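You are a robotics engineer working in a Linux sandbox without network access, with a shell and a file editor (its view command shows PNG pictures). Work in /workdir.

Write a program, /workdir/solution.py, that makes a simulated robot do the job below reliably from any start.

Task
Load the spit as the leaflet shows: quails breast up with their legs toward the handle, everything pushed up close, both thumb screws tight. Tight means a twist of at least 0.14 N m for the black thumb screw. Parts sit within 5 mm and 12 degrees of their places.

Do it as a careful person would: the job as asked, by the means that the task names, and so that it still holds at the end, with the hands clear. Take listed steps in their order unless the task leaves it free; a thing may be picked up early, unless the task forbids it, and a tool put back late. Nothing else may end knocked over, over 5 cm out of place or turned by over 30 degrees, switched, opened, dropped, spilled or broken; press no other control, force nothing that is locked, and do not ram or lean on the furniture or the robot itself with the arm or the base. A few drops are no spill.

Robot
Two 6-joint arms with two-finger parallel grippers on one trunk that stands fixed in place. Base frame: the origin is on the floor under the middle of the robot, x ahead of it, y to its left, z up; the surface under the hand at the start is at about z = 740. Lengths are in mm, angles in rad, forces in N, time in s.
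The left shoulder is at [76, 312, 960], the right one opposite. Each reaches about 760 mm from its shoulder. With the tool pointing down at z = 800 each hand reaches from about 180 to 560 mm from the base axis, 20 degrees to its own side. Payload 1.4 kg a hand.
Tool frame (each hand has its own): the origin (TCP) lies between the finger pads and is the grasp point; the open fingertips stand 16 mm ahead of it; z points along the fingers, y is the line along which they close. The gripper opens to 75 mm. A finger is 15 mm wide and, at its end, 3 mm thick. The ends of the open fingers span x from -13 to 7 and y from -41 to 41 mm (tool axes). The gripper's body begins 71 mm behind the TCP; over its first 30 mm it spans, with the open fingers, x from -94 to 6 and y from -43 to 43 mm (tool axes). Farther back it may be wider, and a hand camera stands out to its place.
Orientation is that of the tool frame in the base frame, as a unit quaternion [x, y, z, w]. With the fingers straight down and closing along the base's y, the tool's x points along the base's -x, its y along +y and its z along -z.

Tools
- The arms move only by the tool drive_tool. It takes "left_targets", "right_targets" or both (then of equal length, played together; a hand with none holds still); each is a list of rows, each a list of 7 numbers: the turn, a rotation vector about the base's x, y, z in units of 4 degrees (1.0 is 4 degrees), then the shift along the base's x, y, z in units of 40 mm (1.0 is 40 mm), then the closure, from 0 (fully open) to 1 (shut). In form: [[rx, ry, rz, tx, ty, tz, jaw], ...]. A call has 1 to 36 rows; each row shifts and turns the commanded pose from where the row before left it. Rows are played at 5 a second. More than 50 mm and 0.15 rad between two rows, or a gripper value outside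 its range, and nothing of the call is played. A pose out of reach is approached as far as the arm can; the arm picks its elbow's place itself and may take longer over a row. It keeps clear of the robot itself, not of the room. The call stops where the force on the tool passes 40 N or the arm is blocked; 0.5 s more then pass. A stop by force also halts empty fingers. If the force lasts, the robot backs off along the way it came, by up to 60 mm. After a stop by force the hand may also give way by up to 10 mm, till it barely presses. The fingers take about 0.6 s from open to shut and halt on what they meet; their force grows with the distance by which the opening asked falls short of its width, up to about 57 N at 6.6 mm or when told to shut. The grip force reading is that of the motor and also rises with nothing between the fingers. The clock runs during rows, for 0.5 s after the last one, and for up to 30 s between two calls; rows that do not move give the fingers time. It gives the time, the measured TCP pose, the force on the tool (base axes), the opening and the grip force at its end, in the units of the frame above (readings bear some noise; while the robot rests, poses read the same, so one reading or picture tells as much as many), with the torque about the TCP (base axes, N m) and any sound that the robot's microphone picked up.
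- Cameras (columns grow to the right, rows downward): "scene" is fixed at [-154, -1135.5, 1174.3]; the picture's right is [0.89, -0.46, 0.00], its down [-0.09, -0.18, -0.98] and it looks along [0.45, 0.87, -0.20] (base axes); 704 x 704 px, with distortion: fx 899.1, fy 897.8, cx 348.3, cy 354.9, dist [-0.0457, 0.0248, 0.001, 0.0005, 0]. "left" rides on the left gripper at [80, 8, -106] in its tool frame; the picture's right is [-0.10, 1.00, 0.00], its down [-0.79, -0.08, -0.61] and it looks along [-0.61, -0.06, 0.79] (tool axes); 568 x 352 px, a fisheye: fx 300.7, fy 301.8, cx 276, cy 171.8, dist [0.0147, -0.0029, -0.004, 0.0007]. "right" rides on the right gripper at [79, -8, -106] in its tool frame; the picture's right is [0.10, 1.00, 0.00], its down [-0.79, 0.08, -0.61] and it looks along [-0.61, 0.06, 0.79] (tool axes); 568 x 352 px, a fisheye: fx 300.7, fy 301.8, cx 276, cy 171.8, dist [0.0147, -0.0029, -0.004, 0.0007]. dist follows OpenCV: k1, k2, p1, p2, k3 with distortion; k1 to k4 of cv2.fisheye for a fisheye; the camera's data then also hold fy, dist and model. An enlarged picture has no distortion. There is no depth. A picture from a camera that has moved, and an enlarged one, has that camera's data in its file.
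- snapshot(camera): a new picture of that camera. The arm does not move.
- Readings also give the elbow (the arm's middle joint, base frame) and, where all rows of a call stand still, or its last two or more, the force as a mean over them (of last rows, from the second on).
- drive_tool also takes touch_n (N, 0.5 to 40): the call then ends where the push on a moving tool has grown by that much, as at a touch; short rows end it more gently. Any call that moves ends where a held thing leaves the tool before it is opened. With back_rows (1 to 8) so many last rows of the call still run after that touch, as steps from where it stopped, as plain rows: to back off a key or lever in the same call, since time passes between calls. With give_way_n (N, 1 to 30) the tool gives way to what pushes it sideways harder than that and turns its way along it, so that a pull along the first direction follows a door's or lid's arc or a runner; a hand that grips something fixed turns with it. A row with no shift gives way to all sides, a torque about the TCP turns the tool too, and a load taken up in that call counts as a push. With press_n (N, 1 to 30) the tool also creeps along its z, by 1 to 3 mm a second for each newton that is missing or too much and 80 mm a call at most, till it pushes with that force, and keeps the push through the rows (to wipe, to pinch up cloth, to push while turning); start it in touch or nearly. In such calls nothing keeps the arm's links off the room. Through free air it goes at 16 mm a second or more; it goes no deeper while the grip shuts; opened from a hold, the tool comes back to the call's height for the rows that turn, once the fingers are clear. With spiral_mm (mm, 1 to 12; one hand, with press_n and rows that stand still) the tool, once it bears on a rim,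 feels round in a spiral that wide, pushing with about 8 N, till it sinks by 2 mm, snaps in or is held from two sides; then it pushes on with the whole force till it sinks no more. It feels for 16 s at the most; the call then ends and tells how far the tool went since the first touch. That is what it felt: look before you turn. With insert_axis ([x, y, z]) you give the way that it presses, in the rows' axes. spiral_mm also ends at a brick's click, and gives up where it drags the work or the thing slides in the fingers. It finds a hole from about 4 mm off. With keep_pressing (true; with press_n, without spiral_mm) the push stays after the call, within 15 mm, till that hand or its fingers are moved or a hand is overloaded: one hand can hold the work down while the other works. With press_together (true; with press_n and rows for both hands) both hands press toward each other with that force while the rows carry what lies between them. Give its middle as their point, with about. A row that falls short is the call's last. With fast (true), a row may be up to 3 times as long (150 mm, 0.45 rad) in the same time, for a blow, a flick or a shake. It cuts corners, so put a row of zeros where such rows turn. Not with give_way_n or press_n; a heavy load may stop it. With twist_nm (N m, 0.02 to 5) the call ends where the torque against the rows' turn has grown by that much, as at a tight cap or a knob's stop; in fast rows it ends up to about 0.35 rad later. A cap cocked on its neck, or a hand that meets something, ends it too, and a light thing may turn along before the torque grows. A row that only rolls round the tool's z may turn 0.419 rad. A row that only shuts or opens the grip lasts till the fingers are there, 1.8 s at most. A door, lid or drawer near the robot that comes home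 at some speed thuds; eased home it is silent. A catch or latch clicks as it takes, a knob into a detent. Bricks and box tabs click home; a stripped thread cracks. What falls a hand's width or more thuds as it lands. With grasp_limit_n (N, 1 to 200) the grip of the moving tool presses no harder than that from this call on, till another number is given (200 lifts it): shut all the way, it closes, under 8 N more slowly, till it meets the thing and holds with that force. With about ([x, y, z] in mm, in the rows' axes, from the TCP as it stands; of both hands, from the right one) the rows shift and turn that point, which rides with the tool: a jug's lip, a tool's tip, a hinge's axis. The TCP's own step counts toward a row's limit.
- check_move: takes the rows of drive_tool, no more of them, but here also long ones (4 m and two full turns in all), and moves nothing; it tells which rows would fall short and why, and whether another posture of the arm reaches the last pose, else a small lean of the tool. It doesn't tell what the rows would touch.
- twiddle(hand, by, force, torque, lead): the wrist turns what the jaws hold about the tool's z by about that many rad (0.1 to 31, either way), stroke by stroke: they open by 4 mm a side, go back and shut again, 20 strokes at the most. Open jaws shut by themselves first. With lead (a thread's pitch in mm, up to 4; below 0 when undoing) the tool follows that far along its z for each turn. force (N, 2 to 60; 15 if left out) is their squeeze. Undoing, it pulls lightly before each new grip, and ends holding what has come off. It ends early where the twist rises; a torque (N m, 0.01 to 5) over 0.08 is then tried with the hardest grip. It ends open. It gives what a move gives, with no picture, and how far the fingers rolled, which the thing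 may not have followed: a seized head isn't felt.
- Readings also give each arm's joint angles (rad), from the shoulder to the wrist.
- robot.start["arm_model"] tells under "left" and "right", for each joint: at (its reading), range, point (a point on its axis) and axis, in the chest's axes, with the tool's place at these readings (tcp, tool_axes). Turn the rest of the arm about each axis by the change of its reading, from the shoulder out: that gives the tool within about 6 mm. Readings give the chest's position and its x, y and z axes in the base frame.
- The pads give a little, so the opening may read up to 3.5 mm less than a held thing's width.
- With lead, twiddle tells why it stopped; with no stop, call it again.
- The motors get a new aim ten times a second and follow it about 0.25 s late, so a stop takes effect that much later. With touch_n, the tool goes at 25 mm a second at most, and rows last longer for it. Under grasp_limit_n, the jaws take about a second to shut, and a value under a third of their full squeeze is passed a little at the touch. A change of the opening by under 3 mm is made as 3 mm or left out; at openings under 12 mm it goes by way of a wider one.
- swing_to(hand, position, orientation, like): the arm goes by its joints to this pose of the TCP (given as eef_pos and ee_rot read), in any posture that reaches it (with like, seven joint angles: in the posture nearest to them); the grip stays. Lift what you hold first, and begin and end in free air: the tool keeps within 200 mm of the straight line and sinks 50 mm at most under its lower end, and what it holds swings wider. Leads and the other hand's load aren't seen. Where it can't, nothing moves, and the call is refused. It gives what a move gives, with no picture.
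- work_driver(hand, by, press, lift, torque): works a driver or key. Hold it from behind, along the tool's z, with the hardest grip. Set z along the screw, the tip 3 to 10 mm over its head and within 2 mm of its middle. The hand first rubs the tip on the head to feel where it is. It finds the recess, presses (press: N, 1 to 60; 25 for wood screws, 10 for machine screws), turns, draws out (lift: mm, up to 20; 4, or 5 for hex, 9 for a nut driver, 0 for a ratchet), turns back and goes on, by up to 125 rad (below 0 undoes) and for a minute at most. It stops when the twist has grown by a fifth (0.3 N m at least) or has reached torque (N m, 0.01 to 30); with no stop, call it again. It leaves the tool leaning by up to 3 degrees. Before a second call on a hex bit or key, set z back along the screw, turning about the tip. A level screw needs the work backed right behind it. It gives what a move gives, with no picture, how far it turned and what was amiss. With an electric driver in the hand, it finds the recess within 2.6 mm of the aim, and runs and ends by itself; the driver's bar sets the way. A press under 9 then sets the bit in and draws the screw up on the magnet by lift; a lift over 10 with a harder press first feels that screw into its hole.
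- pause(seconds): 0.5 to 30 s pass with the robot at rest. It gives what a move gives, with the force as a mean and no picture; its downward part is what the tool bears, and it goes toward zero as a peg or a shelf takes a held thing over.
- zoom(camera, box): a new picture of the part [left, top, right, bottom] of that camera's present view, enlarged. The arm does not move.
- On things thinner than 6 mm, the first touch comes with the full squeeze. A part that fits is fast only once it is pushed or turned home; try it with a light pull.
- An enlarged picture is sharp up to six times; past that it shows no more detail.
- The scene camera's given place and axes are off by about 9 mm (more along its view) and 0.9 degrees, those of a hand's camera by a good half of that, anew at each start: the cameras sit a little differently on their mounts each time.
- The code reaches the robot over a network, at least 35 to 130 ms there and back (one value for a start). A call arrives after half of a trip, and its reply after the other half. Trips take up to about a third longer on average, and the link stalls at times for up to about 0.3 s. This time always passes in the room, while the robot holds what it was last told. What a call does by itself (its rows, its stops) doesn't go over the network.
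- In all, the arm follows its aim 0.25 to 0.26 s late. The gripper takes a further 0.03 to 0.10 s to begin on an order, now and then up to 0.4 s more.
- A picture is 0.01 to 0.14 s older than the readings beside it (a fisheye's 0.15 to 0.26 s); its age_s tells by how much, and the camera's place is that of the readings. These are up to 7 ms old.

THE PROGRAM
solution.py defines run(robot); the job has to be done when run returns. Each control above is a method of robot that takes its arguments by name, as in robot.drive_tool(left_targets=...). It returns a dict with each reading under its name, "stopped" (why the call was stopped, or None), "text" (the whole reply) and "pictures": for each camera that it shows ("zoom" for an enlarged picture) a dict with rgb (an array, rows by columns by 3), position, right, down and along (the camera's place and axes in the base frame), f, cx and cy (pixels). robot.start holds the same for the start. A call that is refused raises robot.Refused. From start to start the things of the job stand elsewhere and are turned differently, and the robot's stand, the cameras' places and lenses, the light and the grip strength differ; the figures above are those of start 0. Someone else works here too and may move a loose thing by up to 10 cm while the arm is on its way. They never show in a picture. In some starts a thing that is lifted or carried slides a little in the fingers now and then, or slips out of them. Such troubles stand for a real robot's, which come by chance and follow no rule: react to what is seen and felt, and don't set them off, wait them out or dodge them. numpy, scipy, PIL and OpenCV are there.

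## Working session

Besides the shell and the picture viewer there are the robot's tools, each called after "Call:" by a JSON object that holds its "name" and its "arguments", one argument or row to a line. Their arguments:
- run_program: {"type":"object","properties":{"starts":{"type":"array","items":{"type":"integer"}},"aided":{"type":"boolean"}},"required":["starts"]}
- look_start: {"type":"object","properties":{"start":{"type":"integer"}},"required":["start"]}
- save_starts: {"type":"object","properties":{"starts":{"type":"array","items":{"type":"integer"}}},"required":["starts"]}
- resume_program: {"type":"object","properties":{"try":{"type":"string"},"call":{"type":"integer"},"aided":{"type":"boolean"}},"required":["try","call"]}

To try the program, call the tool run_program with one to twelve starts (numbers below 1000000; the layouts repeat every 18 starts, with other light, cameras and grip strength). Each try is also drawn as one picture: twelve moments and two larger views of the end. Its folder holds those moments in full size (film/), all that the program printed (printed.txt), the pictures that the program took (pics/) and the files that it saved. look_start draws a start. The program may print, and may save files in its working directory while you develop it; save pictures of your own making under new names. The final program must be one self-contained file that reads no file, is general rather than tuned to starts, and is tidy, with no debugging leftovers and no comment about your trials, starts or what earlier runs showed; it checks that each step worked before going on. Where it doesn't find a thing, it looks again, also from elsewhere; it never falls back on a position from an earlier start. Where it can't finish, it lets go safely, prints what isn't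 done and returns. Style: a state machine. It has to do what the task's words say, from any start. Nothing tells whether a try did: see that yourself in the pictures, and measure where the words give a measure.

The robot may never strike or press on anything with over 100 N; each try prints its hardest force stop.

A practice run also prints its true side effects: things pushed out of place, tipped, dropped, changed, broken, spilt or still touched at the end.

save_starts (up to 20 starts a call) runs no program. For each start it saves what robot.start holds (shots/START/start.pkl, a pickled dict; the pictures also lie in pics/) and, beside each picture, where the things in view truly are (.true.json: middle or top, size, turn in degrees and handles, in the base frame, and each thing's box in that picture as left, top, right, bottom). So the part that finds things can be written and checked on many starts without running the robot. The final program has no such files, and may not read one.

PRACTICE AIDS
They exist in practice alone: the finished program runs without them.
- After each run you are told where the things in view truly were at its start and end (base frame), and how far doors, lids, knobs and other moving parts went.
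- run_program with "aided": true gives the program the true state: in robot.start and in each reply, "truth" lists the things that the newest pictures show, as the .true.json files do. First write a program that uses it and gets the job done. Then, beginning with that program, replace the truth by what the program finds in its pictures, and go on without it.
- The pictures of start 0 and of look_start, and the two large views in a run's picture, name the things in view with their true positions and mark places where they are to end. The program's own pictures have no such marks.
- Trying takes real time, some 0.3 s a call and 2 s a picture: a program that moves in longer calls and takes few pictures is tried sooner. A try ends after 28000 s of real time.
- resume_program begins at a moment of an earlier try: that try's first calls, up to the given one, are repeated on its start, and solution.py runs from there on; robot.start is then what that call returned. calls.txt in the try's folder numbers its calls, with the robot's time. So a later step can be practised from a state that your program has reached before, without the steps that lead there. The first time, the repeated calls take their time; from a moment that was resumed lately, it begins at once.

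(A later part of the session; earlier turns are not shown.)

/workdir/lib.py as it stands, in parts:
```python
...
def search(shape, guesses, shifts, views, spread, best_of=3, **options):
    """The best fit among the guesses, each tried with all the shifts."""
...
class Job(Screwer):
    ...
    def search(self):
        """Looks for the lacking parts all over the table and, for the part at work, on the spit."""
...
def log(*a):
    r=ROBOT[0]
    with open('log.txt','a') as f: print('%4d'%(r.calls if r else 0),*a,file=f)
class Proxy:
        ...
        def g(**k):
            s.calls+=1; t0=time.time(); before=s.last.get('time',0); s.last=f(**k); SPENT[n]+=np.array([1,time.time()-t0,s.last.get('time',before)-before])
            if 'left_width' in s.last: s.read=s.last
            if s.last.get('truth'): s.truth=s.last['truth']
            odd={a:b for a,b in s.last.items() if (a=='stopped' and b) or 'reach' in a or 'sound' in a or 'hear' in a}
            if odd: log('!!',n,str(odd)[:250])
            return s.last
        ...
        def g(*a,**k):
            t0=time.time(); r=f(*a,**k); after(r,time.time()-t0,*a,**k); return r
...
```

```bash
cd /workdir && ./S 048 13 2049 2480 150 "check_hold\|find_boss\|identify"; ./S 048 13 2589 2600 170;  ./S 048 13 2630 2642 170
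```

```text
2049 STATE fetch screw
2056   observe screw 0.77 [333.9 509.8 749.8] y-147.1 r[0.0 1.2 1.7] d[-3.7 0.5 -2.2] TRUE [322, 503, 753] y-58 t90
2056   transfer left c0.4 [-4.0 -0.1 11.5] x[56.4 -0.1 9.9] z[9.9 0.3 -56.4] to [400.0 150.0 753.7] x[48.1 27.8 14.2] z[-12.3 -7.1 55.5] 0.2s
2060   take screw 0.80 [335.2 511.9 750.4] y-147.1 r[0.1 -0.0 0.0] d[-2.3 -1.0 0.6] TRUE [322, 503, 753] y-58 t90
2063   took left screw 23.8 [-4.0 -0.1 11.5] x[56.4 -0.1 9.9] z[9.9 0.3 -56.4]
2069   slide left 7.8/9.0 r[-0.3 -0.2 -0.1] d[1.0 -1.0 0.0] 23.8
2069   let_go screw [187.4 -187.9 -65.7] x[-27.9 48.0 14.2] z[6.8 -12.5 55.5]
2079   observe screw 0.11 [387.8 160.4 749.3] y37.9 r[-0.1 0.9 7.9] d[-5.5 16.0 -3.0] TRUE [408, 203, 753] y-64 t90
2079 TROUBLE Missing the screw is not where it was 'fetch', 'transfer', 'observe']
2079 TROUBLE Missing the screw is not where it was put 'fetch', 'transfer']
2080 STATE recover screw
2089   observe screw 0.10 [406.6 150.5 748.3] y43.2 r[0.0 -0.3 13.2] d[5.8 -2.0 -4.0] TRUE [408, 203, 753] y-64 t90
2089 TROUBLE Missing the screw is not where it was 'recover', 'observe']
2115 STATE clear screw
2115 STATE fetch screw
2121   observe screw 0.81 [394.2 191.8 753.4] y26.2 r[-0.0 0.6 0.2] d[0.0 -1.5 0.1] TRUE [408, 203, 753] y-64 t90
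2121   transfer left c0.3 [2.0 0.0 7.0] x[-57.3 -0.1 -0.2] z[0.2 -0.0 -57.3] to [400.0 150.0 752.3] x[49.6 28.6 0.0] z[0.0 0.0 57.3] 0.6s
2125   take screw 0.81 [394.2 193.8 752.9] y26.5 r[0.1 -0.8 0.4] d[0.8 1.8 -0.4] TRUE [408, 203, 753] y-64 t90
2130   settle miss 2.4 r[-0.1 -0.4 0.2] d[0.3 0.3 2.2] take
2131   took left screw 23.5 [2.0 0.0 7.0] x[-57.3 -0.1 -0.2] z[0.2 -0.0 -57.3]
2139   slide left 6.7/9.0 r[-0.1 -0.3 0.1] d[1.0 -0.3 0.0] 23.5
2139   let_go screw [186.7 -188.0 -66.0] x[-28.9 49.5 0.2] z[-0.1 -0.3 57.3]
2149   observe screw 0.58 [396.7 152.3 750.6] y29.5 r[0.0 0.0 -0.6] d[-2.5 4.5 -1.7] TRUE [412, 161, 753] y-61 t90
2153   take screw 0.81 [398.5 150.7 751.1] y30.1 r[0.0 -0.6 0.6] d[0.8 -2.2 0.5] TRUE [412, 161, 753] y-61 t90
2158   took left screw 23.8 [-5.0 0.0 9.8] x[51.1 0.0 26.0] z[26.0 0.0 -51.1]
2162 STATE set_screw screw
2162   azimuth (np.float64(0.27330331332067925), np.float64(-0.5890486225480862))
2171   boss [589.2 -32.0 839.1] tip [589.2 -30.8 856.3] tool [579.9 -24.3 893.2]
2181   slide left 7.2/8.5 r[0.0 -0.1 0.1] d[0.5 -0.4 -1.2] 23.8
2183   boss [588.5 -30.3 838.4] tip [590.6 -31.8 834.5] tool [581.0 -26.5 871.4]
2183   let_go screw [367.5 1.9 49.9] x[0.2 0.4 -57.3] z[-31.5 -47.8 -0.5]
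2187 STATE turn_screw screw
2198   measure_screw screw 0.81 [588.4 -33.2 870.2] y169.9 r[0.0 -1.8 0.5] d[-1.3 2.0 1.0] TRUE [590, -28, 857] y-12 t0
2198   measure_screw end fork 0.74 [587.7 -33.1 820.1] y89.8 r[0.3 0.2 -1.0] d[-0.0 0.8 1.5] TRUE [590, -11, 824] y90 t0
2198   sunk 4.9 [588.4 -33.2 870.2] x[-1.4 0.2 -57.3] z[-47.7 31.7 1.3] [587.7 -33.1 820.1] x[0.2 57.3 0.1] z[-0.7 -0.1 57.3] TRUE [590, -28, 857] y-1
2198   swing right [-5.0 0.0 9.8] x[51.1 -0.0 26.0] z[26.0 0.0 -51.1] (np.float64(-4.71238898038469), np.float64(-6.872233929727672)) 0.2s
2205   settle miss 1.7 r[-0.7 -0.6 -0.3] d[0.4 0.7 0.3] turn_knob
2207   stroke r[-1.2 -0.6 -122.8] d[-5.4 11.5 1.2] [0.0 -2.0 2.0] 23.8 None
2213   settle miss 1.7 r[0.1 -0.5 0.5] d[0.4 1.2 1.7] turn_knob
2215   stroke r[-0.3 0.2 -124.5] d[-4.5 8.6 0.1] [-5.0 -4.0 0.0] 23.5 None
2224   stroke r[-0.5 -1.4 -123.4] d[-5.8 8.5 -0.3] [-9.0 2.0 6.0] 23.5 None
2230   settle miss 3.3 r[-0.3 0.8 0.1] d[-2.1 -0.9 -7.7] turn_knob
2232   stroke r[-3.3 -0.7 -123.5] d[-4.6 10.7 0.6] [-3.0 3.0 1.0] 23.8 None
2237   stroke r[-0.5 -1.0 -123.9] d[-2.1 10.2 1.4] [-2.0 0.0 3.0] 23.5 None
2242   stroke r[-0.5 -0.7 -123.8] d[-5.3 9.6 -0.8] [-9.0 -2.0 0.0] 23.5 None
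2250   stroke r[0.0 -0.9 -123.9] d[-5.1 9.8 -0.6] [-6.0 -3.0 0.0] 23.5 None
2257   stroke r[0.2 -1.5 -124.1] d[-6.9 9.9 0.0] [-16.0 2.0 0.0] 23.5 None
2263   stroke r[0.3 -0.6 -124.4] d[-3.5 8.4 0.1] [-6.0 -3.0 4.0] 23.5 None
2269   stroke r[-1.6 -1.1 -123.0] d[-4.1 11.8 0.7] [0.0 -3.0 0.0] 23.8 None
2273   stroke r[-0.1 -0.5 -124.1] d[-4.9 9.5 -0.2] [-9.0 -5.0 -2.0] 23.5 None
2277   stroke r[-0.6 -0.3 -124.2] d[-4.3 9.4 -0.3] [-10.0 -3.0 0.0] 23.5 None
2282   stroke r[0.2 -0.6 -124.4] d[-5.2 8.7 -0.2] [-7.0 0.0 -2.0] 23.5 None
2286   stroke r[-0.6 -0.6 -123.6] d[-3.9 11.1 1.0] [-7.0 -1.0 3.0] 23.5 None
2290   stroke r[-0.8 0.1 -124.1] d[-4.6 10.8 0.1] [-11.0 0.0 -1.0] 23.5 None
2295   stroke r[-0.2 -0.9 -124.1] d[-5.0 10.1 0.1] [-8.0 -4.0 -1.0] 23.5 None
2303   stroke r[0.4 -0.7 -124.3] d[-4.0 9.2 0.7] [-5.0 -5.0 0.0] 23.5 None
2311   stroke r[-1.4 -1.1 -123.1] d[-5.9 10.7 0.3] [-8.0 5.0 35.0] 23.5 None
2319   stroke r[-2.7 -0.4 -123.3] d[-3.3 8.3 1.5] [-6.0 3.0 31.0] 23.5 None
2327   stroke r[-2.4 -1.3 -123.1] d[-3.4 6.8 2.5] [-8.0 4.0 29.0] 23.5 None
2333   stroke r[-1.5 -1.9 -122.7] d[-4.2 7.9 0.9] [-6.0 2.0 28.0] 23.5 None
2340   settle miss 1.5 r[-0.7 0.1 0.2] d[-0.8 0.5 -0.2] turn_knob
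2342   stroke r[-2.1 -2.1 -123.5] d[-2.1 5.4 1.7] [-5.0 -1.0 35.0] 23.5 None
2350   stroke r[-2.3 -2.2 -124.1] d[-3.0 5.4 0.5] [-11.0 8.0 31.0] 23.2 None
2356 !! drive_tool {'stopped': 'stopped in row 17 (right hand): the held thing left the tool'}
2356   stroke r[0.9 -0.7 -84.2] d[-9.8 12.9 2.4] [-2.0 2.0 -3.0] 0.0 stopped in row 17 (right hand): the held thing left the tool
2363   settle miss 25.1 r[0.3 7.5 -0.1] d[-22.0 -2.1 4.5] turn_knob
2363 TROUBLE Trouble the fingers do not get round the knob 'turn_screw', 'turn_knob', 'failure']
2363 STATE recover screw
2376   measure_screw screw 0.19 [588.7 -30.6 865.7] y-175.9 r[0.0 -0.4 0.7] d[4.5 -2.3 1.1] TRUE [590, -50, 852] y-12 t0
2376 TROUBLE Missing the screw does not stand in its boss 'recover', 'measure_screw']
2392 STATE clear screw
2392 STATE fetch screw
2398   observe screw 0.11 [638.5 -31.4 764.3] y1.2 r[0.1 -0.2 6.9] d[-7.2 -6.3 5.6] TRUE [590, -50, 852] y-12 t0
2398 TROUBLE Missing the screw is not where it was 'fetch', 'observe']
2399 STATE recover screw
2408   observe screw 0.07 [637.8 -20.5 765.0] y1.6 r[0.0 0.8 7.3] d[-9.0 4.4 6.3] TRUE [590, -50, 852] y-12 t0
2408 TROUBLE Missing the screw is not where it was 'recover', 'observe']
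2477 STATE search screw
2589 STATE clear screw
2589 STATE fetch screw
2595   observe screw 0.31 [621.7 346.1 769.1] y71.4 r[1.9 0.6 -7.1] d[-6.8 11.2 2.2] TRUE [590, 305, 852] y-151 t0
2595 TROUBLE Trouble no hand gets at the screw 'fetch', 'transfer', 'make_room']
2596 STATE recover screw
2630   observe screw 0.54 [629.9 372.0 743.4] y-176.6 r[-0.3 1.7 6.9] d[0.4 -11.4 0.5] TRUE [590, 305, 852] y-151 t0
2630 TROUBLE Trouble no hand gets at the screw 'fetch', 'transfer', 'make_room']
2631 STATE recover screw
2640   observe screw 0.51 [615.5 373.3 763.5] y-179.3 r[0.0 -1.6 0.8] d[11.5 11.8 2.2] TRUE [590, 305, 852] y-151 t0
2641 STATE clear screw
2641 STATE fetch screw
2641 TROUBLE Trouble the left hand finds no place to look from ['<module>', 'fetch', 'observe', 'views_of', 'close_views', 'viewpoint']
2641 STATE recover screw
2641 TROUBLE Trouble the left hand finds no place to look from ['<module>', 'recover', 'observe', 'views_of', 'close_views', 'viewpoint']
2641 STATE recover screw
2641 TROUBLE Trouble the left hand finds no place to look from ['<module>', 'recover', 'observe', 'views_of', 'close_views', 'viewpoint']
2641 SPENT 4320 381.977913808 {'swing_to': array([44.0, 38.7, 3929.0]), 'pause': array([528.0, 363.5, 229275.6]), 'snapshot': array([173.0, 162.5, 0.0]), 'drive_tool': ar
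```

```bash
cd /workdir && sed -n '/^FRICTION/,$p' src/b_robot.py
```

```text
FRICTION = np.array([[7.2, 8.2, 8.6, 20.2, 16.3, 15.3], [0, 2.4, 1.9, 3.6, 7.5, 0]]) * 1e-3  # rad, and rad for each N m
SAG = np.array([[0, -1.1, -5.5, 0, 0, 0], [0, -0.5, 0.5, 0, -4.2, 0]]) * 1e-3
BACKLASH = deg([0.19, 0.07, 0.0, 0.04, 0.09, 0.08])
STIFFNESS = np.array([75.0, 75.0, 75.0, 10.0, 10.0, 10.0])
GIVE = deg([0.0, 0.07, 0.045, 0.5, 0.55, 0.0])
WORKING_POSTURE = np.array([0.0, 0.3, 1.8, 1.04, np.pi / 2, 0.0])
FULL_OPENING = 75.0


class Arm:
    """One arm. Its poses and joint angles are the true ones, after calibration."""

    def __init__(self, robot, name, side):
        self.robot, self.name, self.side, self.partner = robot, name, side, None
        self.motors = np.delete(robot.start["arm_model"][name]["at"], 2)
        self.command = forward(self.motors, side)
        self.aim = self.motors.copy()
        self.wide_picture = robot.start["pictures"][name]
        self.nominal_mount = inverse(self.command) @ camera_pose(self.wide_picture)
        self.set_calibration(np.zeros(19))
        self.play = np.zeros(6)
        self.own_lag, self.recent_lag = np.zeros((2, 6)), np.zeros(6)
        self.way, self.taut, self.strain = np.zeros(6), np.zeros(6), np.zeros(6)
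        self.opening = self.width = FULL_OPENING
        self.stopped, self.in_step, self.rested, self.calls = None, False, False, 0
        self.held, self.grasp, self.held_width, self.taken_at = None, None, 0.0, None

    def set_calibration(self, values):
        """Six joint offsets, the camera's mount, the shoulder's turn, the tool's shift and the amount of backlash."""
        self.calibration, self.offsets, self.slack = values, values[:6], 1 + values[18]
        self.mount = self.nominal_mount @ pose(turn(values[6:9]), values[9:12])
        self.base = turned(np.eye(4), values[12:15], shoulder(self.side))
        exact, offset = (forward(WORKING_POSTURE + share * self.offsets, self.side)[:3, 3] for share in (0, 1))
        self.shift = exact - offset + values[15:18]

    def shift_at(self, q):
        """The tool's shift makes up for the joint offsets in the working posture; it fades as the arm stretches."""
        bend = (q[2] - ELBOW_BEND) / 2
        x, y, z = self.shift
        lengthwise = np.sin(q[1] + bend) * (x * np.cos(q[0]) - y * self.side * np.sin(q[0])) + z * np.cos(q[1] + bend)
        return self.shift * min(1, 36 * np.sin(bend) / max(abs(lengthwise), 1e-6))

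    def joints_for(self, motors, play):
        q = motors + self.offsets + play * self.slack
        return q + GIVE * gravity_load(q, self.side)

    def motors_for(self, q):
        return q - self.offsets - GIVE * gravity_load(q - GIVE * gravity_load(q, self.side), self.side)

    def tool_at(self, q):
        return self.base @ shifted(forward(q, self.side), self.shift_at(q))

    @property
    def q(self):
        return self.joints_for(self.motors, self.play)

    @property
    def tool(self):
        return self.tool_at(self.q)

    @property
    def held_pose(self):
        return self.tool @ inverse(self.grasp)

    def reach(self, T, margin=0.07):
        """Joint angles for a tool pose, or None if a joint would be near its end."""
        T, shift = inverse(self.base) @ T, 0.3 * self.shift
        for _ in range(6):
            q = solve_joints(shifted(T, -shift), self.side)
            if q is None:
                return None
            used, shift = shift, self.shift_at(q)
            if norm(shift - used) < 0.1:
                break
        if q[2] < ELBOW_BEND + 0.22 + 2 * margin:
            return None
        motors = q - self.offsets
        return q if min((motors - JOINT_LOW).min(), (JOINT_HIGH - motors).min()) > margin else None

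    # -- readings
    def read(self, reply):
        motors = np.delete(reply[self.name + "_joint angles"], 2)
        self.play = np.clip(self.play - (motors - self.motors), -BACKLASH, BACKLASH)
        self.motors = motors
        self.width, self.stopped, self.rested = reply[self.name + "_width"], reply["stopped"], False

    def rest(self):
        """The joints creep on for a moment after a move, and pictures lag."""
        if not self.rested:
            self.read(self.robot.pause(seconds=0.5))
            self.rested = True

    def lose_aim(self, reason):
        """After a stop the robot aims at where the arm stands; that is known only roughly until the next swing."""
        self.stopped, self.in_step = reason, False
        self.aim, self.taut, self.strain = self.motors.copy(), np.zeros(6), np.zeros(6)
        self.command = forward(self.aim, self.side)

    def regain_aim(self):
        """Gives the robot an absolute aim, so that its rows count from a known pose again."""
        self.aim, self.taut = np.clip(self.motors, JOINT_LOW + 0.03, JOINT_HIGH - 0.03), np.zeros(6)
        self.command = forward(self.aim, self.side)
        try:
            self.read(self.robot.swing_to(hand=self.name, position=self.command[:3, 3].tolist(),
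                                          orientation=Rotation.from_matrix(self.command[:3, :3]).as_quat().tolist(),
                                          like=np.insert(self.aim, 2, 0).tolist()))
            self.in_step, self.calls = True, 0
        except self.robot.Refused:
            pass

    def keep_in_step(self):
        """In free air: regains the aim if it is lost, or if it may have drifted over many calls."""
        if not self.in_step or (self.calls > 35 and not self.held):
            self.regain_aim()

    def snapshot(self):
        self.rest()
        return self._view(self.robot.snapshot(camera=self.name)["pictures"][self.name])

    def zoom(self, point, size):
        """Enlarged picture of about so many mm round a point."""
        self.rest()
        wide = View(self.wide_picture, self.tool @ self.mount)
        half = np.clip(wide.focal[0] * size / 2 / norm(point - wide.eye), 40, wide.size[1] / 2 - 1)
        middle = np.clip(wide.project(point), half, wide.size - half - 0.01)
        box = [float(v) for v in np.r_[middle - half, middle + half]]
        return self._view(self.robot.zoom(camera=self.name, box=box)["pictures"]["zoom"])

    def _view(self, picture):
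        view = View(picture, self.tool @ self.mount)
        view.cover(hand_at(self.tool, self.width))
        return view

    # -- rows
    def lag_at(self, q, way):
        """How far each joint stays behind its aim when it comes to q, going its way (+1 or -1)."""
        load = gravity_load(q, self.side)
        own = np.where(way > 0, *self.own_lag) * np.abs(way)
        return SAG[0] + SAG[1] * load + way * (FRICTION[0] + FRICTION[1] * np.abs(load)) + own

    def aims_along(self, path, load=None):
        """Motor aims that make the joints follow a path in spite of their friction and backlash.

        load is the torque (N m) and force (N) that the tool is to exert by the end of the path."""
        aims = []
        previous = start = self.q
        lead = self.aim - self.strain - self.motors - self.play * self.slack
        first_strain, self.strain = self.strain, np.zeros(6)
        if load is not None:
            self.strain = jacobian(path[-1], self.side).T @ (load * [1, 1, 1, 1e-3, 1e-3, 1e-3]) / STIFFNESS
        for i, q in enumerate(path):
            moves = np.abs(q - previous) > 0.0011
            self.way = np.where(moves, np.sign(q - previous), self.way)
            self.taut = np.where((self.way == self.taut) & (np.abs(q - start) < 0.15), self.taut, 0)
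            lag = self.lag_at(q, self.way) + self.recent_lag * np.exp(-norm(q - start)) - 0.002 * self.way * (self.taut == 0)
            lead = np.where(moves, lag + self.way * BACKLASH * self.slack, lead)
            previous = np.where(moves, q, previous)
            strain = first_strain + (self.strain - first_strain) * (i + 1) / len(path)
            aims.append(self.motors_for(previous) + lead + strain)
        return aims

    def rows_to(self, aims, openings):
        """Rows of drive_tool that lead through the motor aims."""
        rows = []
        for aim, opening in zip(aims, openings):
            aim = np.clip(aim, JOINT_LOW + 0.01, JOINT_HIGH - 0.01)
            aim[2] = max(aim[2], ELBOW_BEND + 0.12)
            size = difference(forward(aim, self.side), self.command)
            count = int(max(norm(size[:3]) / 0.135, norm(size[3:]) / 45)) + 1
            for share in np.arange(1, count + 1) / count:
                T = forward(self.aim + (aim - self.aim) * share, self.side)
                step = difference(T, self.command)
                closure = float(np.clip(1 - opening / FULL_OPENING, 0, 1))
                rows.append([*map(float, step[:3] / deg(4)), *map(float, step[3:] / 40), closure])
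                self.command = T
            self.aim, self.opening = aim, opening
        return rows

    def learn_lag(self, before):
        """Notes how far each joint stays behind its aim after a move in free air."""
        step = self.motors - before
        self.recent_lag *= np.exp(-norm(step))
        surprise = np.clip(self.aim - self.motors - self.lag_at(self.q, self.way) - self.recent_lag, -0.02, 0.02)
        moved = step * self.way > 0.001
        stuck = ~moved & (surprise * self.way > -0.002) & (self.way != 0)
        self.own_lag += 0.08 * surprise * moved * [self.way > 0, self.way < 0]
        self.recent_lag += 0.6 * surprise * moved + (surprise + 0.0005 * self.way) * stuck
        self.own_lag, self.recent_lag = np.clip(self.own_lag, -0.012, 0.012), np.clip(self.recent_lag, -0.022, 0.022)
        self.taut = np.where(moved | stuck, self.way, self.taut)

    # -- paths
    def joint_path(self, goal, start=None):
        start = self.q if start is None else start
        marks = [forward(start + (goal - start) * s, self.side) for s in np.linspace(0, 1, 5)]
        steps = np.array([difference(b, a) for a, b in zip(marks, marks[1:])])
        rows = max(norm(steps[:, :3]).sum() / 0.12, norm(steps[:, 3:]).sum() / 39, np.abs(goal - start).max() / 0.15)
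        return [start + (goal - start) * s for s in eased(rows)]

    def straight_path(self, goal, step=12.0, start=None):
        start = self.tool if start is None else start
        d = difference(goal, start)
        rows = max(norm(d[3:]) / step, norm(d[:3]) * 200 / step)
        path = [self.reach(between(start, goal, s), 0.02) for s in eased(rows)]
        path = list(itertools.dropwhile(lambda q: q is None, path))
        if not path or any(q is None for q in path):
            raise Trouble("a straight move leaves the reach of the %s arm" % self.name)
        return path

    # -- moves
    def follow(self, path, load=None, opening=None, **options):
        opening = self.opening if opening is None else opening
        before = self.motors
        aims = self.aims_along(path, load)
        drive({self: self.rows_to(aims + aims[-1:], itertools.repeat(opening))}, **options)
        if load is None and not self.stopped:
            self.learn_lag(before)
        if self.held and self.stopped:
            self.read(self.robot.pause(seconds=1.0) | {"stopped": self.stopped})
        if self.held and self.width < 0.6 * self.held_width:
            thing, self.held = self.held, None
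            thing.put(self.held_pose)
            raise Missing("the %s has slipped out of the %s hand" % (thing.name, self.name))

    def settle(self, goal, tolerance=1.0, tries=6, loose=()):
        """Works the tool onto a pose, moving as few joints as will do, since each one sticks and slips.

        Along the directions in loose the place matters little. Returns the miss that is left."""
        weights = np.diag([90.0, 90.0, 90.0, 1.0, 1.0, 1.0])
        for direction in loose:
            weights[3:, 3:] -= 0.75 * np.outer(direction, direction)
        for attempt in range(tries + 1):
            miss = weights @ difference(goal, self.tool)
            if norm(miss) < tolerance or attempt == tries:
                return norm(miss)
            q, options = self.q, []
            effects = weights @ jacobian(q, self.side)
            for chosen in itertools.product((0, 1), repeat=6):
                step = np.linalg.lstsq(effects * chosen, miss, rcond=1e-6)[0]
                step /= max(1, np.abs(step).max() / 0.09, -step[2] / max(q[2] - ELBOW_BEND - 0.22, 1e-3))
                scatter = np.where(np.sign(step) == self.taut, 0.0018, 0.003) + np.maximum(0.004 - np.abs(step), 0)
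                options.append((norm(miss - effects @ step) ** 2 + ((effects * chosen * scatter) ** 2).sum(), step))
            self.follow([q + min(options[1:], key=lambda option: option[0])[1]])

    def glide(self, goal, step=12.0, **options):
        self.follow(self.straight_path(goal, step), **options)

    def slide(self, start, direction, distance, limit, step=10.0, free=0.0):
        """Moves the tool along a line from the pose start, pushing with at most limit N. Returns how far it got.

        Up to the distance free nothing is expected in the way."""
        force, stuck = 0.0, False
        done = (self.tool[:3, 3] - start[:3, 3]) @ direction
        while done < distance - 1.2:
            ahead = min(done + (3 if stuck else np.clip(free - done, step, 70 if self.held else 40)), distance)
            unloaded = ahead <= free and force < 1 and not self.held
            self.follow(self.straight_path(shifted(start, ahead * direction), np.clip((ahead - done) / 3, 5, 20)),
                        load=None if unloaded else np.r_[0, 0, 0, force * direction])
            before, done = done, (self.tool[:3, 3] - start[:3, 3]) @ direction
            stuck = done - before < 0.3 * (ahead - before)
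            if not self.in_step:
                self.regain_aim()
                break
            if stuck and force >= limit:
                break
            force = np.clip(force + (0.5 * limit if stuck else 0.15 * (ahead - done)), 0, limit)
        if force > 1:
            self.follow([self.q], load=np.zeros(6))
        return done

    def relax(self):
        """Takes the strain out of the joints, so that the hand stays put when it lets go."""
        self.strain, self.taut = np.zeros(6), np.zeros(6)
        drive({self: self.rows_to([self.motors + self.lag_at(self.q, np.zeros(6))], [self.opening])})

    def glide_toward(self, goal, step=8.0, **options):
        """Moves the tool as far toward a pose as the arm can reach."""
        for share in np.linspace(1, 0.1, 10):
            if self.reach(between(self.tool, goal, share), 0.03) is not None:
                return self.glide(between(self.tool, goal, share), step, **options)

    def withdraw(self, shift):
        self.glide_toward(shifted(self.tool, shift))

    def set_fingers(self, opening, **options):
        drive({self: self.rows_to([self.aim], [opening])}, **options)


def eased(rows):
    """Shares of a way, one for each row, that start and end gently."""
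    count = int(np.ceil(rows)) + (2 if rows > 2 else 0)
    speed = np.minimum(1, np.minimum(np.arange(1, count + 1), np.arange(count, 0, -1) - 0.4) / 2.2)
    return np.cumsum(speed) / speed.sum() if count > 1 else np.ones(1)


def drive(rows_of, **options):
    """Plays rows for one arm or both. A stop of one resets the aim of both."""
    count = max(map(len, rows_of.values()))
    padded = {arm: rows + [[0.0] * 6 + rows[-1][6:]] * (count - len(rows)) for arm, rows in rows_of.items()}
    robot = next(iter(rows_of)).robot
    for first in range(0, count, 36):
        reply = robot.drive_tool(**{arm.name + "_targets": rows[first:first + 36] for arm, rows in padded.items()},
                                 **options)
        for arm in rows_of:
            arm.read(reply)
            arm.calls += 1
        if reply["stopped"] or any("out of reach" in key for key in reply):
            for either in (arm, arm.partner):
                either.read(reply)
                either.lose_aim(reply["stopped"] or "out of reach")
            break
    return reply
```

```bash
cd /workdir && for d in runs/04[78]_*; do python3 - $d <<'EOF'
import sys,re
out=[]
for l in open(sys.argv[1]+'/log.txt'):
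    if 'STATE turn_screw' in l or 'STATE close_up' in l: out.append('|')
    m=re.search(r'stroke r\[(.*?)\] d\[(.*?)\] \[(.*?)\] (\S+) (.*)',l)
    if m: out.append('%d%s'%(float(m[3].split()[2]),'' if m[5]=='None' else 'S'))
    if 'settle miss' in l and 'turn_knob' in l:
        m=re.search(r'miss (\S+) .* d\[(.*?)\]',l)
        if float(m[1])>3: out.append('(%s: %s)'%(m[1],m[2]))
if out: print(sys.argv[1][5:],' '.join(out))
EOF
done; for d in runs/04[78]_*; do awk -v d=$d '/STATE set_screw/{on=$1} on&&/CHECK/{printf "%s %d; ", substr(d,6), $1-on; on=0}' $d/log.txt; done
```

```text
047_start16 | 6 7 4 3 (3.3: 3.2 -0.1 -1.6) 6 4 11 10 5 4 (3.5: -2.9 1.1 -2.6) 5 6 7 6S 3S | 8 6 6 4 5 7 7 7 6 9 5 5 8 9 10 9 11S 47 17S 8S | -8 | 21S 17S
047_start3 | 3 3 6 (3.1: 2.7 -0.3 1.9) 8 7 5 6 5 (3.9: -3.4 1.1 -4.0) | (3.5: 2.2 -0.9 6.1) | (4.2: -3.6 1.5 -3.1) | (4.1: -3.5 0.8 -6.0)
047_start5 | 6 9 4 8 4 8 6 10 5 3 9 7 5 8 2 19 4S 40 10S 1S | 11 5 4 6 8 10 5 7 10 5 5 8 4 11 10 16 6S 4S
047_start8 | 4 9 5 4 6 4 5 8 6 7 6 6 7 19 -5S 28 5S 34 3S 8S | -5 | 31 15 -5S 37 -3S -5S -5S 39 -3S 6S | (3.3: 2.8 0.7 4.7) 5 6 4 6 10 5 11 7 8 8 5 8 8 8 7 2 8 52 -2S 22S 16S | -7 | -4S 8S | -7 | 1S 39 -2S 11S 41 6S 23 -4S 25 -2S 7S 25 -6S 13S 26 -5S 22 -4S 7S
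048_start10 | (3.2: -2.0 0.9 -7.0) 4 6 4 5 1 -1 4 6 1 4 4 7 4 -2S 16S | | 3 5 3 4 -1 1 6 4 4 4 4 4 2 2 22 0S 41 17S | -7 | 19 16S 16S |
048_start11 | 6 2 8 3 0 5 3 6 2 1 -1 5 0 18 -6S 29 20 35 3S -2S 32 8S | | | 5 7 4 4 7 7 1 6 5 5 4 5 5 6 5 1 0S 23S |
048_start12 | 2 1 1 5 -1 -1 -4 0 3 2 -2 -1 -1 2 3 5 2 -1 6 10S 24 (3.6: 3.4 0.1 1.8) | -2S 9 15 20 17S 28S | | -4 4 1 2 -1 -2 -1 -1 -1 -3 -4 -2 0 1 3 -2 2 2 1 0 0 -3 3 1 24 6S 28S | -8 | 21 12S 29 28 22S |
048_start13 | 6 (4.6: 3.6 -0.6 6.5) | 3 3 2 1 3 3 5 3 0 1 0 5 0 3 1 2 2 6 2 3 -4S 31 18S | -4S 14S | | | 2 0 6 (3.3: -2.1 -0.9 -7.7) 1 3 0 0 0 4 0 -2 0 -2 3 -1 -1 0 35 31 29 28 35 31 -3S (25.1: -22.0 -2.1 4.5)
048_start2 | 1 0 1 0 3 4 2 4 3 2 3 4 0 2 7 1 3 0S 13S | | 4 0 4 4 7 -1 1 2 7 -1 1 4 (4.2: 3.8 0.4 5.8) | 5 2 1 -1 3 2 2 21 -6S 23 29 22 19 -1S 10S | -5 | 31 19 16 -5S 26 20 17S | (3.6: -2.3 -1.9 -4.8) | 22 -4S 13S | -7 | 23 -3S 24 25 28S |
048_start27 | 1 0 2 4 2 3 2 6 2 4 5 4 3 2 4 -4 -4S 18 18 10S | | 3 4 6 4 5 8 2 3 8 6 3 9 4 25 5S 14 8 4 27 7S 11 8 4 -6S 19S | -7 | 25 16S 4 7 1 3S 3 23S | -8 | 5S 7 17S |
048_start6 | 3 4 3 3 -1 2 2 -1 5 4 3 1 2 7S 33 28 -1S | | 0 4 4 2 6 4 6 5 1 4 7 3 5 4 20 1S 1S -2S -9S 6S | -4 | 27 -6S 13S |
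047_start16 43; 047_start16 22; 047_start3 68; 047_start3 33; 047_start5 32; 047_start5 43; 047_start8 33; 047_start8 28; 048_start10 84; 048_start10 27; 048_start11 149; 048_start11 26; 048_start12 63; 048_start12 27; 048_start13 219; 048_start13 25; 048_start2 30; 048_start2 26; 048_start27 59; 048_start27 25; 048_start6 151; 048_start6 26; 
```

```bash
cd /workdir && a=$(grep "STATE turn_screw" runs/048_start27/log.txt | sed -n 2p | awk '{print $1}'); ./S 048 27 $a 9999 150 '!!\|measure_screw end' | tail -n +19 | sed 's/stopped in row/ROW/; s/(right hand): the torque.*//'
```

```text
1581   stroke r[-0.1 -1.5 -21.3] d[-2.6 2.7 0.0] [3.0 1.0 5.0] 23.4 ROW 6 
1590   stroke r[0.3 -0.4 -44.7] d[-4.1 -0.1 -0.6] [-3.0 7.0 14.0] 23.7 None
1597   stroke r[0.7 -1.1 -44.1] d[-1.7 3.0 -0.2] [-3.0 -1.0 8.0] 23.6 None
1605   stroke r[0.6 -1.4 -44.2] d[0.2 1.4 0.2] [-3.0 -9.0 4.0] 23.6 None
1611   settle miss 1.5 r[-0.5 -0.0 0.1] d[1.1 -0.7 -0.7] turn_knob
1613   stroke r[-0.4 -1.4 -155.6] d[-1.2 6.4 0.9] [0.0 10.0 27.0] 23.9 None
1618   stroke r[0.3 -1.1 -24.6] d[-2.1 3.9 0.2] [0.0 7.0 7.0] 23.6 ROW 6 
1623   stroke r[0.6 -0.9 -44.0] d[-0.3 2.9 0.1] [-2.0 0.0 11.0] 23.6 None
1631   stroke r[1.1 -1.1 -44.4] d[-1.3 2.4 0.1] [-2.0 -12.0 8.0] 23.6 None
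1636   stroke r[0.5 -1.0 -44.5] d[-0.3 2.3 0.6] [-1.0 0.0 4.0] 23.6 None
1641   stroke r[-0.1 -1.3 -19.1] d[-2.6 2.6 0.1] [-2.0 -5.0 -6.0] 23.3 ROW 6 
1647   stroke r[-0.1 -1.2 -22.6] d[-1.2 3.5 0.1] [-2.0 7.0 19.0] 23.5 ROW 11 
1660   measure_screw screw 0.93 [536.5 -228.1 863.6] y-130.0 r[0.0 -0.4 0.8] d[2.0 -0.7 -1.7] TRUE [540, -229, 852] y177 t0
1660   sunk 9.2 [536.5 -228.1 863.6] x[-0.8 -1.0 -57.3] z[-40.6 -40.5 1.2] [536.0 -228.3 817.9] x[3.1 57.2 0.1] z[-0.1 -0.1 57.3] TRUE [540, -229, 852
1661 STATE close_up screw
1667   on rod handle [432.8 0.0 0.0] x[57.3 -0.4 -1.2] z[1.3 1.0 57.3] roll -1 TRUE [540, -291, 819] y-90 t1
1673   on rod end fork [370.5 -0.0 -0.0] x[-57.3 1.5 0.1] z[0.0 -1.0 57.3] roll -1 TRUE [541, -211, 824] y87 t0
1673   swing right [-10.5 0.0 3.3] x[16.9 -0.0 54.7] z[54.7 0.0 -16.9] (np.float64(-4.71238898038469), np.float64(-7.461282552275758)) 0.6s
1678   stroke r[-0.8 0.6 157.1] d[0.5 -6.5 2.5] [-7.0 1.0 -7.0] 23.5 None
1680   best_reach right [56.7 -9.1 11.2] x[-0.0 -49.1 -29.5] z[-12.5 28.7 -48.0] from 441 to 421 goal 421 0.0s
1689   slide right 15.8/19.8 r[-0.5 -0.8 -0.2] d[3.3 -1.0 1.2] 0.0
1691 STATE turn_screw screw
1701   measure_screw screw 0.77 [537.4 -228.8 865.5] y170.7 r[0.0 0.6 -1.0] d[-1.5 3.4 2.3] TRUE [540, -228, 852] y-46 t0
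1701   sunk 8.2 [537.4 -228.8 865.5] x[-1.1 0.2 -57.3] z[-40.6 -40.5 0.7] [537.5 -229.1 818.7] x[-0.0 57.3 -0.2] z[-0.6 0.2 57.3] TRUE [540, -228, 852
1701   swing right [-9.7 0.0 5.3] x[27.5 -0.0 50.3] z[50.3 0.0 -27.5] (np.float64(-4.71238898038469), np.float64(-7.461282552275758)) 0.4s
1706   stroke r[-1.3 -0.7 -156.0] d[-1.0 5.1 0.7] [-3.0 4.0 25.0] 23.9 None
1712   stroke r[0.1 -0.8 -24.0] d[-2.0 3.2 0.2] [-2.0 7.0 16.0] 23.6 ROW 6 
1718   stroke r[0.8 -0.7 -44.7] d[-1.8 2.2 0.6] [-2.0 -4.0 4.0] 23.6 None
1724   stroke r[0.8 -0.9 -44.5] d[-1.0 1.8 0.4] [2.0 14.0 7.0] 23.5 None
1729   stroke r[0.6 -0.7 -44.9] d[-1.2 2.0 0.5] [-2.0 -2.0 1.0] 23.5 None
1733   stroke r[-0.2 -1.0 -23.4] d[-2.6 2.6 0.3] [2.0 0.0 3.0] 23.6 ROW 6 
1742   stroke r[-0.1 -0.4 -44.5] d[-0.1 2.2 0.2] [3.0 0.0 3.0] 23.5 None
1747   stroke r[-0.6 -1.0 -24.6] d[-2.8 1.8 0.2] [-2.0 12.0 23.0] 23.6 ROW 11 
1760   measure_screw screw 0.90 [536.3 -228.3 863.7] y-168.8 r[-0.0 -1.4 -0.5] d[1.9 -1.0 0.4] TRUE [540, -229, 852] y177 t0
1760   sunk 8.3 [536.3 -228.3 863.7] x[-2.5 -0.5 -57.2] z[-40.5 -40.5 2.1] [536.3 -228.5 817.0] x[3.2 57.2 0.1] z[-0.1 -0.0 57.3] TRUE [540, -229, 852
1761 STATE close_up screw
1767   on rod handle [432.9 -0.1 -0.1] x[57.3 -0.3 -1.1] z[1.1 0.9 57.3] roll -1 TRUE [540, -291, 819] y-90 t1
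1773   on rod end fork [370.0 0.0 -0.1] x[-57.2 2.6 -0.2] z[-0.2 -1.2 57.3] roll -1 TRUE [541, -211, 824] y87 t0
1773   swing right [-10.5 0.0 3.3] x[16.9 -0.0 54.7] z[54.7 0.0 -16.9] (np.float64(-4.71238898038469), np.float64(-7.461282552275758)) 0.3s
1780   stroke r[-0.3 0.6 157.0] d[-0.4 -6.4 2.5] [-7.0 -4.0 -8.0] 23.5 None
1782   best_reach right [56.7 -9.1 11.2] x[-0.0 -49.1 -29.5] z[-12.5 28.7 -48.0] from 441 to 421 goal 421 0.0s
1791   slide right 16.0/19.9 r[-0.5 -0.4 -0.3] d[2.1 -0.7 1.2] 0.0
1793 STATE turn_screw screw
1803   measure_screw screw 0.74 [536.9 -228.6 865.4] y-175.2 r[-0.0 0.6 0.1] d[-1.4 2.5 1.7] TRUE [540, -228, 852] y-45 t0
1803   sunk 8.6 [536.9 -228.6 865.4] x[-2.0 -0.2 -57.3] z[-40.6 -40.5 1.5] [537.0 -228.9 819.1] x[0.1 57.3 -0.4] z[-0.6 0.4 57.3] TRUE [540, -228, 852
1803   swing right [-9.7 0.0 5.3] x[27.5 -0.0 50.3] z[50.3 0.0 -27.5] (np.float64(-4.71238898038469), np.float64(-7.461282552275758)) 0.3s
1810   settle miss 1.6 r[-0.1 -0.4 -0.2] d[1.2 0.5 -2.4] turn_knob
1812   stroke r[-0.7 -1.1 -140.4] d[-3.9 7.1 0.0] [-2.0 5.0 5.0] 23.7 ROW 27 
1818   stroke r[0.8 -0.8 -44.8] d[-0.3 2.9 0.5] [-1.0 3.0 7.0] 23.5 None
1823   stroke r[-0.3 -0.5 -24.8] d[-2.1 1.9 -0.4] [2.0 1.0 17.0] 23.6 ROW 11 
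1836   measure_screw screw 0.79 [536.2 -227.9 864.5] y-173.7 r[0.0 -0.6 -0.4] d[1.0 -1.0 0.0] TRUE [540, -228, 852] y177 t0
1836   sunk 8.6 [536.2 -227.9 864.5] x[-2.7 -0.3 -57.2] z[-40.5 -40.4 2.1] [536.1 -228.0 818.1] x[3.1 57.2 -0.0] z[-0.2 0.1 57.3] TRUE [540, -228, 852
1837 STATE close_up screw
1843   on rod handle [431.9 -0.2 -0.1] x[57.3 -0.5 -1.1] z[1.1 1.0 57.3] roll -1 TRUE [540, -291, 819] y-90 t1
1844 STATE fetch screw
1844 STATE finish screw
1847 SPENT 3550 259.827579347 {'swing_to': array([39.0, 20.2, 2026.2]), 'pause': array([292.0, 234.1, 71964.7]), 'snapshot': array([50.0, 56.0, 0.0]),
```

```bash
cd /workdir && ./LG 048 13 1758 1768; grep "settle miss [34].*turn_knob" runs/048_start{2,12,10}/log.txt | cut -c1-110; for s in 2 6 10 11 12 27; do echo $s; grep -A2 "STATE close_up" runs/048_start$s/log.txt >/dev/null; awk '/STATE close_up/{on=1} /STATE (turn|fetch)/{on=0} on&&/on rod/' runs/048_start$s/log.txt | sed 's/ x\[.*TRUE//; s/ on rod//' | cut -c1-70 | tr '\n' ';'; echo; done
```

```text
call           wanted                                moved                                 aim-motors
1758 travel     493   274  -613   463  1214  -480 |   490   271  -604   468  1189  -469 |    -6    26   -19   -25     6   -19
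1759 glide      -41    14    63  -120    18   -59 |   -42    12    60  -120    14   -59 |    -6    28    11   -25    22   -15
1760 settle       0     0     4    -0     0     0 |    -1     0    10    -7     0     0 |    -5    28     5   -18    22   -15
1762 turn_kno  -286     7   -31    40 -1354 -2500 |  -278     0    -9     7 -1352 -2481 |     1   -36   -11    14    17    -8
1764 turn_kno   288    18   -18    10  1355  2483 |   283    12   -10     0  1351  2472 |     8    30   -19    28    23    20
1765 settle       4     4     0     1     3     7 |     0     0     0     4     0     5 |    11    33   -19    24    26    20
1766 settle       4     2     0     0     4     5 |     9     2     0     0     8    12 |     7    34   -19    24    22    12
1767 settle       0     4     0     0     9     0 |     2    10    -2     5    13     2 |     5    27   -17    19    19    10
1768 settle       0    -9     0    -0    -0     0 |     0    -3   -35    16     3     3 |     5   -44    18     3    16     7
runs/048_start2/log.txt:1624   settle miss 4.2 r[0.1 -0.4 0.4] d[3.8 0.4 5.8] turn_knob
runs/048_start2/log.txt:1896   settle miss 3.6 r[-0.6 0.9 -0.2] d[-2.3 -1.9 -4.8] turn_knob
runs/048_start12/log.txt:1809   settle miss 3.6 r[0.2 -0.7 0.2] d[3.4 0.1 1.8] turn_knob
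runs/048_start10/log.txt:1583   settle miss 3.2 r[0.8 0.5 -0.0] d[-2.0 0.9 -7.0] turn_knob
2
1443   handle [430.3 0.4 0.2] [590, -140, 819] y-90 t1;1778   handle [436.2 0.2 0.0] [589, -146, 819] y-91 t2;1784   end fork [369.7 0.4 0.3] [590, -62, 824] y88 t0;1883   handle [432.0 0.1 0.0] [589, -142, 819] y-90 t1;1889   end fork [367.9 0.2 0.1] [591, -61, 824] y88 t0;1959   handle [432.3 0.1 0.2] [589, -142, 819] y-90 t1;1965   end fork [368.1 0.3 0.1] [591, -61, 824] y87 t0;2048   handle [431.3 0.0 0.0] [589, -141, 819] y-90 t1;
6
1506   handle [429.9 -0.1 0.1] [490, -140, 819] y-91 t1;1751   handle [434.0 -0.2 -0.0] [490, -144, 819] y-91 t2;1757   end fork [371.6 -0.2 -0.1] [491, -64, 824] y86 t0;1830   handle [430.3 -0.5 -0.1] [489, -141, 819] y-90 t1;
10
1706   handle [432.2 0.0 -0.1] [540, -191, 819] y-90 t1;1920   handle [433.7 0.1 0.2] [540, -192, 819] y-90 t1;1926   end fork [369.7 0.2 -0.2] [541, -112, 824] y86 t0;2002   handle [430.0 0.0 -0.1] [540, -191, 819] y-90 t1;
11
1659   handle [430.1 0.6 0.3] [541, -140, 819] y-90 t1;1666   end fork [34.7 0.4 0.1] [539, 236, 824] y-94 t0;1688   handle [428.4 0.2 0.2] [540, -140, 819] y-91 t1;1871   handle [428.9 -0.1 -0.2] [540, -142, 819] y-90 t1;
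12
1891   handle [429.1 0.1 0.3] [640, -90, 819] y-90 t90;2167   handle [431.7 -0.0 0.2] [640, -92, 819] y-91 t90;2173   end fork [367.3 -0.1 -0.1] [641, -11, 824] y86 t0;2272   handle [430.1 -0.1 0.3] [640, -90, 819] y-90 t90;
27
1417   handle [432.1 0.2 0.2] [541, -290, 819] y-90 t1;1667   handle [432.8 0.0 0.0] [540, -291, 819] y-90 t1;1673   end fork [370.5 -0.0 -0.0] [541, -211, 824] y87 t0;1767   handle [432.9 -0.1 -0.1] [540, -291, 819] y-90 t1;1773   end fork [370.0 0.0 -0.1] [541, -211, 824] y87 t0;1843   handle [431.9 -0.2 -0.1] [540, -291, 819] y-90 t1;
```

```bash
cd /workdir && cat > t45.py <<'EOF'
import sys,re,glob,numpy as np
np.set_printoptions(precision=1,suppress=True)
v=lambda s:np.array(s.replace(',',' ').split(),float)
for d in sorted(glob.glob('runs/04[78]_*')):
    on=0
    for l in open(d+'/log.txt'):
        if 'took' in l and 'screw' in l: g=re.findall(r'\[(.*?)\]',l); arm=l.split()[2]; tilt=np.degrees(np.arccos(abs(v(g[2])[0])/57.3))
        if 'STATE set_screw' in l: on=1; n=0; out=[]
        if not on: continue
        if 'azimuth' in l: az=float(re.findall(r'float64\((.*?)\)',l)[1]); out.append('AZ%.0f'%(az*57.3)); a=np.array([np.cos(az),np.sin(az),0]); c=np.cross([0,0,1],a); first=None
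        if 'check_hold' in l: t=l.split()[-1]
        if ' boss [' in l:
            b,tip,tool=map(v,re.findall(r'\[(.*?)\]',l))
            if first is None: first=b; out.append(t)
            else: out.append('(%.0f %.0f|%.0f %.0f %.0f)'%((b-first)@a,(b-first)@c,(tip-first)@a,(tip-first)@c,tip[2]-first[2]))
        if 'CHECK' in l: on=0; print(d[5:8],d[14:],arm[0],'%.0f'%tilt,' '.join(out[:12]))
EOF
python3 t45.py
```

```text
Traceback (most recent call last):
  File "/workdir/t45.py", line 14, in <module>
    if first is None: first=b; out.append(t)
                                          ^
NameError: name 't' is not defined
```

```bash
cd /workdir && sed -i "s/first=b; out.append(t)/first=b; n=1/; s/if 'check_hold' in l: t=l.split()\[-1\]/if 'check_hold' in l and n==1: out.append(l.split()[-1]+' f'+l.split()[3]); n=2/" t45.py && python3 t45.py
```

```text
047 16 l 63 AZ-45 t0 f0.78 (-1 2|2 1 -0) (0 2|-0 1 -4)
047 16 l 63 AZ-45 t0 f0.80 (-4 -0|-0 -1 -5)
047 3 l 63 AZ-45 t0 f0.81 (-1 2|1 1 0) (-3 2|1 5 2) (-3 3|4 3 1)
047 3 l 54 AZ-34 t1 f0.87 (-2 1|-1 1 -4)
047 5 l 63 AZ-45 t0 f0.79 (1 1|1 1 -2)
047 5 r 63 AZ45 t1 f0.77 (1 1|2 -2 -1) (2 0|1 0 -3)
047 8 l 63 AZ34 t1 f0.73 (-2 -1|0 -0 -2)
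047 8 l 63 AZ-45 t6 f0.64 (1 -1|1 -1 -5)
048 10 l 63 AZ-45 t0 f0.63 (-5 2|2 1 0) (-2 2|-1 3 0) (-4 3|5 2 1) (-1 1|1 4 0) (-4 3|-1 3 -2)
048 10 r 63 AZ56 t1 f0.81 (0 -1|0 -1 -5)
048 11 l 63 AZ-45 t1 f0.62 (-4 1|2 1 1) (-5 1|-0 3 2) (-5 1|4 2 1) (-5 3|1 4 2) (-6 2|-4 -0 -2) (-3 0|-1 -2 -2) (-5 2|0 5 1) (-5 1|2 4 1) AZ-45 t2 f0.61
048 11 r 63 AZ56 t4 f0.85 (2 -0|-0 -0 -5)
048 12 l 63 AZ-23 t1 f0.71 (0 1|4 1 -1) (1 1|-1 1 -2) (-0 1|4 -0 -6)
048 12 l 63 AZ-34 t0 f0.76 (0 -0|1 0 -6)
048 13 l 63 AZ45 t11 f0.57 (1 2|1 -2 4) (-0 1|-1 1 0) (-1 2|2 1 3) (-1 2|-0 1 2) (1 1|1 -3 3) (-3 1|5 -0 0) (-1 2|3 -3 2) (-2 -0|1 -1 3) AZ-45 t8 f0.71
048 13 l 63 AZ-34 t1 f0.60 (-2 1|1 1 -5)
048 2 l 63 AZ34 t1 f0.82 (2 0|1 0 -4)
048 2 r 63 AZ45 t3 f0.70 (6 -0|2 -0 -3)
048 27 l 63 AZ-56 t0 f0.86 (1 0|2 0 -1) (1 0|0 1 -0) (-1 -0|2 -1 -5)
048 27 r 63 AZ45 t1 f0.80 (1 -0|1 -1 -4)
048 6 l 63 AZ-45 t1 f0.82 (-2 1|1 2 1) (-2 2|1 2 1) (-2 2|3 2 1) (-1 3|3 4 2) (-3 1|-0 5 1) (-3 1|5 3 1) (-3 1|1 3 1) (-3 2|4 2 1) AZ-45 t1 f0.84
048 6 l 63 AZ-45 t1 f0.62 (-2 1|1 -0 -5)
```

```bash
cd /workdir && a=$(grep "STATE set_screw" runs/048_start11/log.txt | sed -n 1p | awk '{print $1}'); ./S 048 11 $a $((a+150)) 135 | sed 's/ r\[.*TRUE/ TRUE/' | grep -v "^.... *boss" | head -48; ls runs/048_start11 | grep "find_boss.*jpg" | head -4
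```

```text
1337 STATE set_screw screw
1337   azimuth (np.float64(0.27331277742049714), np.float64(-0.7853981633974483))
1346   find_boss end fork 0.51 [538.6 251.3 818.2] y-89.5 TRUE [541, 237, 824] y-90 t0
1347   check_hold screw 0.62 [535.1 255.5 893.4] y66.7 TRUE [541, 256, 880] y150 t1
1358   slide left 1.9/8.5 r[0.0 -0.4 -0.1] d[1.5 -0.3 0.3] 23.5
1360   check_hold screw 0.69 [540.1 250.8 874.6] y24.3 TRUE [546, 252, 861] y150 t0
1360   find_boss end fork 0.66 [537.0 255.1 820.0] y-89.9 TRUE [541, 237, 824] y-90 t2
1370   slide left 2.5/8.5 r[-0.0 -0.6 0.1] d[1.3 0.9 0.9] 23.5
1372   check_hold screw 0.61 [539.5 253.2 875.6] y14.4 TRUE [546, 255, 861] y150 t0
1372   find_boss end fork 0.69 [536.4 255.5 820.3] y-90.0 TRUE [541, 237, 824] y-90 t0
1379   settle miss 1.2 r[0.6 -0.2 -0.1] d[-0.2 -0.7 -0.7] insert
1385   slide left 4.1/8.5 r[0.3 -0.7 -0.0] d[2.0 -0.7 0.0] 23.5
1387   check_hold screw 0.67 [541.9 249.6 873.8] y36.3 TRUE [549, 251, 861] y150 t1
1387   find_boss end fork 0.34 [536.7 255.6 820.0] y-89.6 TRUE [541, 237, 825] y-90 t6
1394   settle miss 1.0 r[-0.3 -0.1 -0.4] d[-0.3 0.5 0.7] insert
1400   slide left 3.5/8.5 r[-0.0 -0.6 0.2] d[2.0 1.7 0.7] 23.5
1402   check_hold screw 0.66 [541.3 253.1 874.7] y44.9 TRUE [548, 254, 861] y150 t0
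1402   find_boss end fork 0.38 [536.9 256.6 821.7] y-89.7 TRUE [541, 237, 825] y-90 t9
1409   settle miss 1.9 r[0.3 -0.4 -0.2] d[1.4 -0.5 3.1] insert
1415   slide left 7.0/8.5 r[-0.4 0.3 -0.1] d[-2.2 0.0 0.1] 23.5
1417   check_hold screw 0.64 [535.6 253.5 870.7] y96.3 TRUE [541, 255, 857] y150 t1
1417   find_boss end fork 0.61 [536.0 256.6 820.2] y-89.6 TRUE [541, 237, 824] y-90 t1
1424   settle miss 5.8 r[0.1 1.6 0.8] d[-4.4 2.1 -4.9] insert
1429   slide left 6.6/8.5 r[-0.3 0.9 -0.0] d[-3.9 -0.0 0.0] 23.5
1431   check_hold screw 0.63 [537.0 249.7 871.1] y122.8 TRUE [543, 253, 857] y151 t4
1431   find_boss end fork 0.47 [536.9 253.3 820.6] y-89.8 TRUE [541, 237, 824] y-90 t4
1438   settle miss 1.2 r[-0.1 0.5 -0.2] d[-0.4 -0.8 -0.2] insert
1443   slide left 3.3/8.5 r[0.1 -0.7 0.1] d[3.1 1.0 0.4] 23.5
1445   check_hold screw 0.58 [541.7 253.0 874.5] y77.6 TRUE [548, 254, 861] y151 t3
1445   find_boss end fork 0.43 [536.8 255.6 820.7] y-89.6 TRUE [541, 237, 825] y-90 t6
1452   settle miss 1.6 r[-0.6 0.2 -0.4] d[-0.2 -1.1 0.6] insert
1458   slide left 3.5/8.5 r[0.3 -1.0 -0.1] d[3.1 0.4 0.4] 23.5
1460   check_hold screw 0.59 [542.3 250.9 874.5] y72.8 TRUE [549, 253, 861] y151 t3
1460   find_boss end fork 0.38 [535.5 255.5 821.8] y-89.6 TRUE [541, 237, 825] y-90 t8
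1461   azimuth (np.float64(0.2767534020898197), np.float64(-0.7853981633974483))
1470   find_boss end fork 0.60 [536.4 254.1 819.1] y-89.8 TRUE [541, 237, 824] y-90 t0
1471   check_hold screw 0.61 [533.4 254.7 889.9] y167.9 TRUE [539, 256, 877] y151 t2
1480   slide left 7.3/8.5 r[-0.2 -0.1 -0.4] d[-0.2 -1.4 0.0] 23.5
1482   check_hold screw 0.64 [536.1 252.3 870.5] y128.8 TRUE [542, 254, 857] y150 t3
1482   find_boss end fork 0.62 [537.2 253.6 819.4] y-89.9 TRUE [541, 236, 824] y-90 t3
1482   let_go screw [36.9 0.3 50.5] x[-0.0 -0.1 -57.3] z[-40.8 -40.2 0.1]
1486 STATE turn_screw screw
f1346_find_boss.jpg
f1360_find_boss.jpg
f1372_find_boss.jpg
f1387_find_boss.jpg
```

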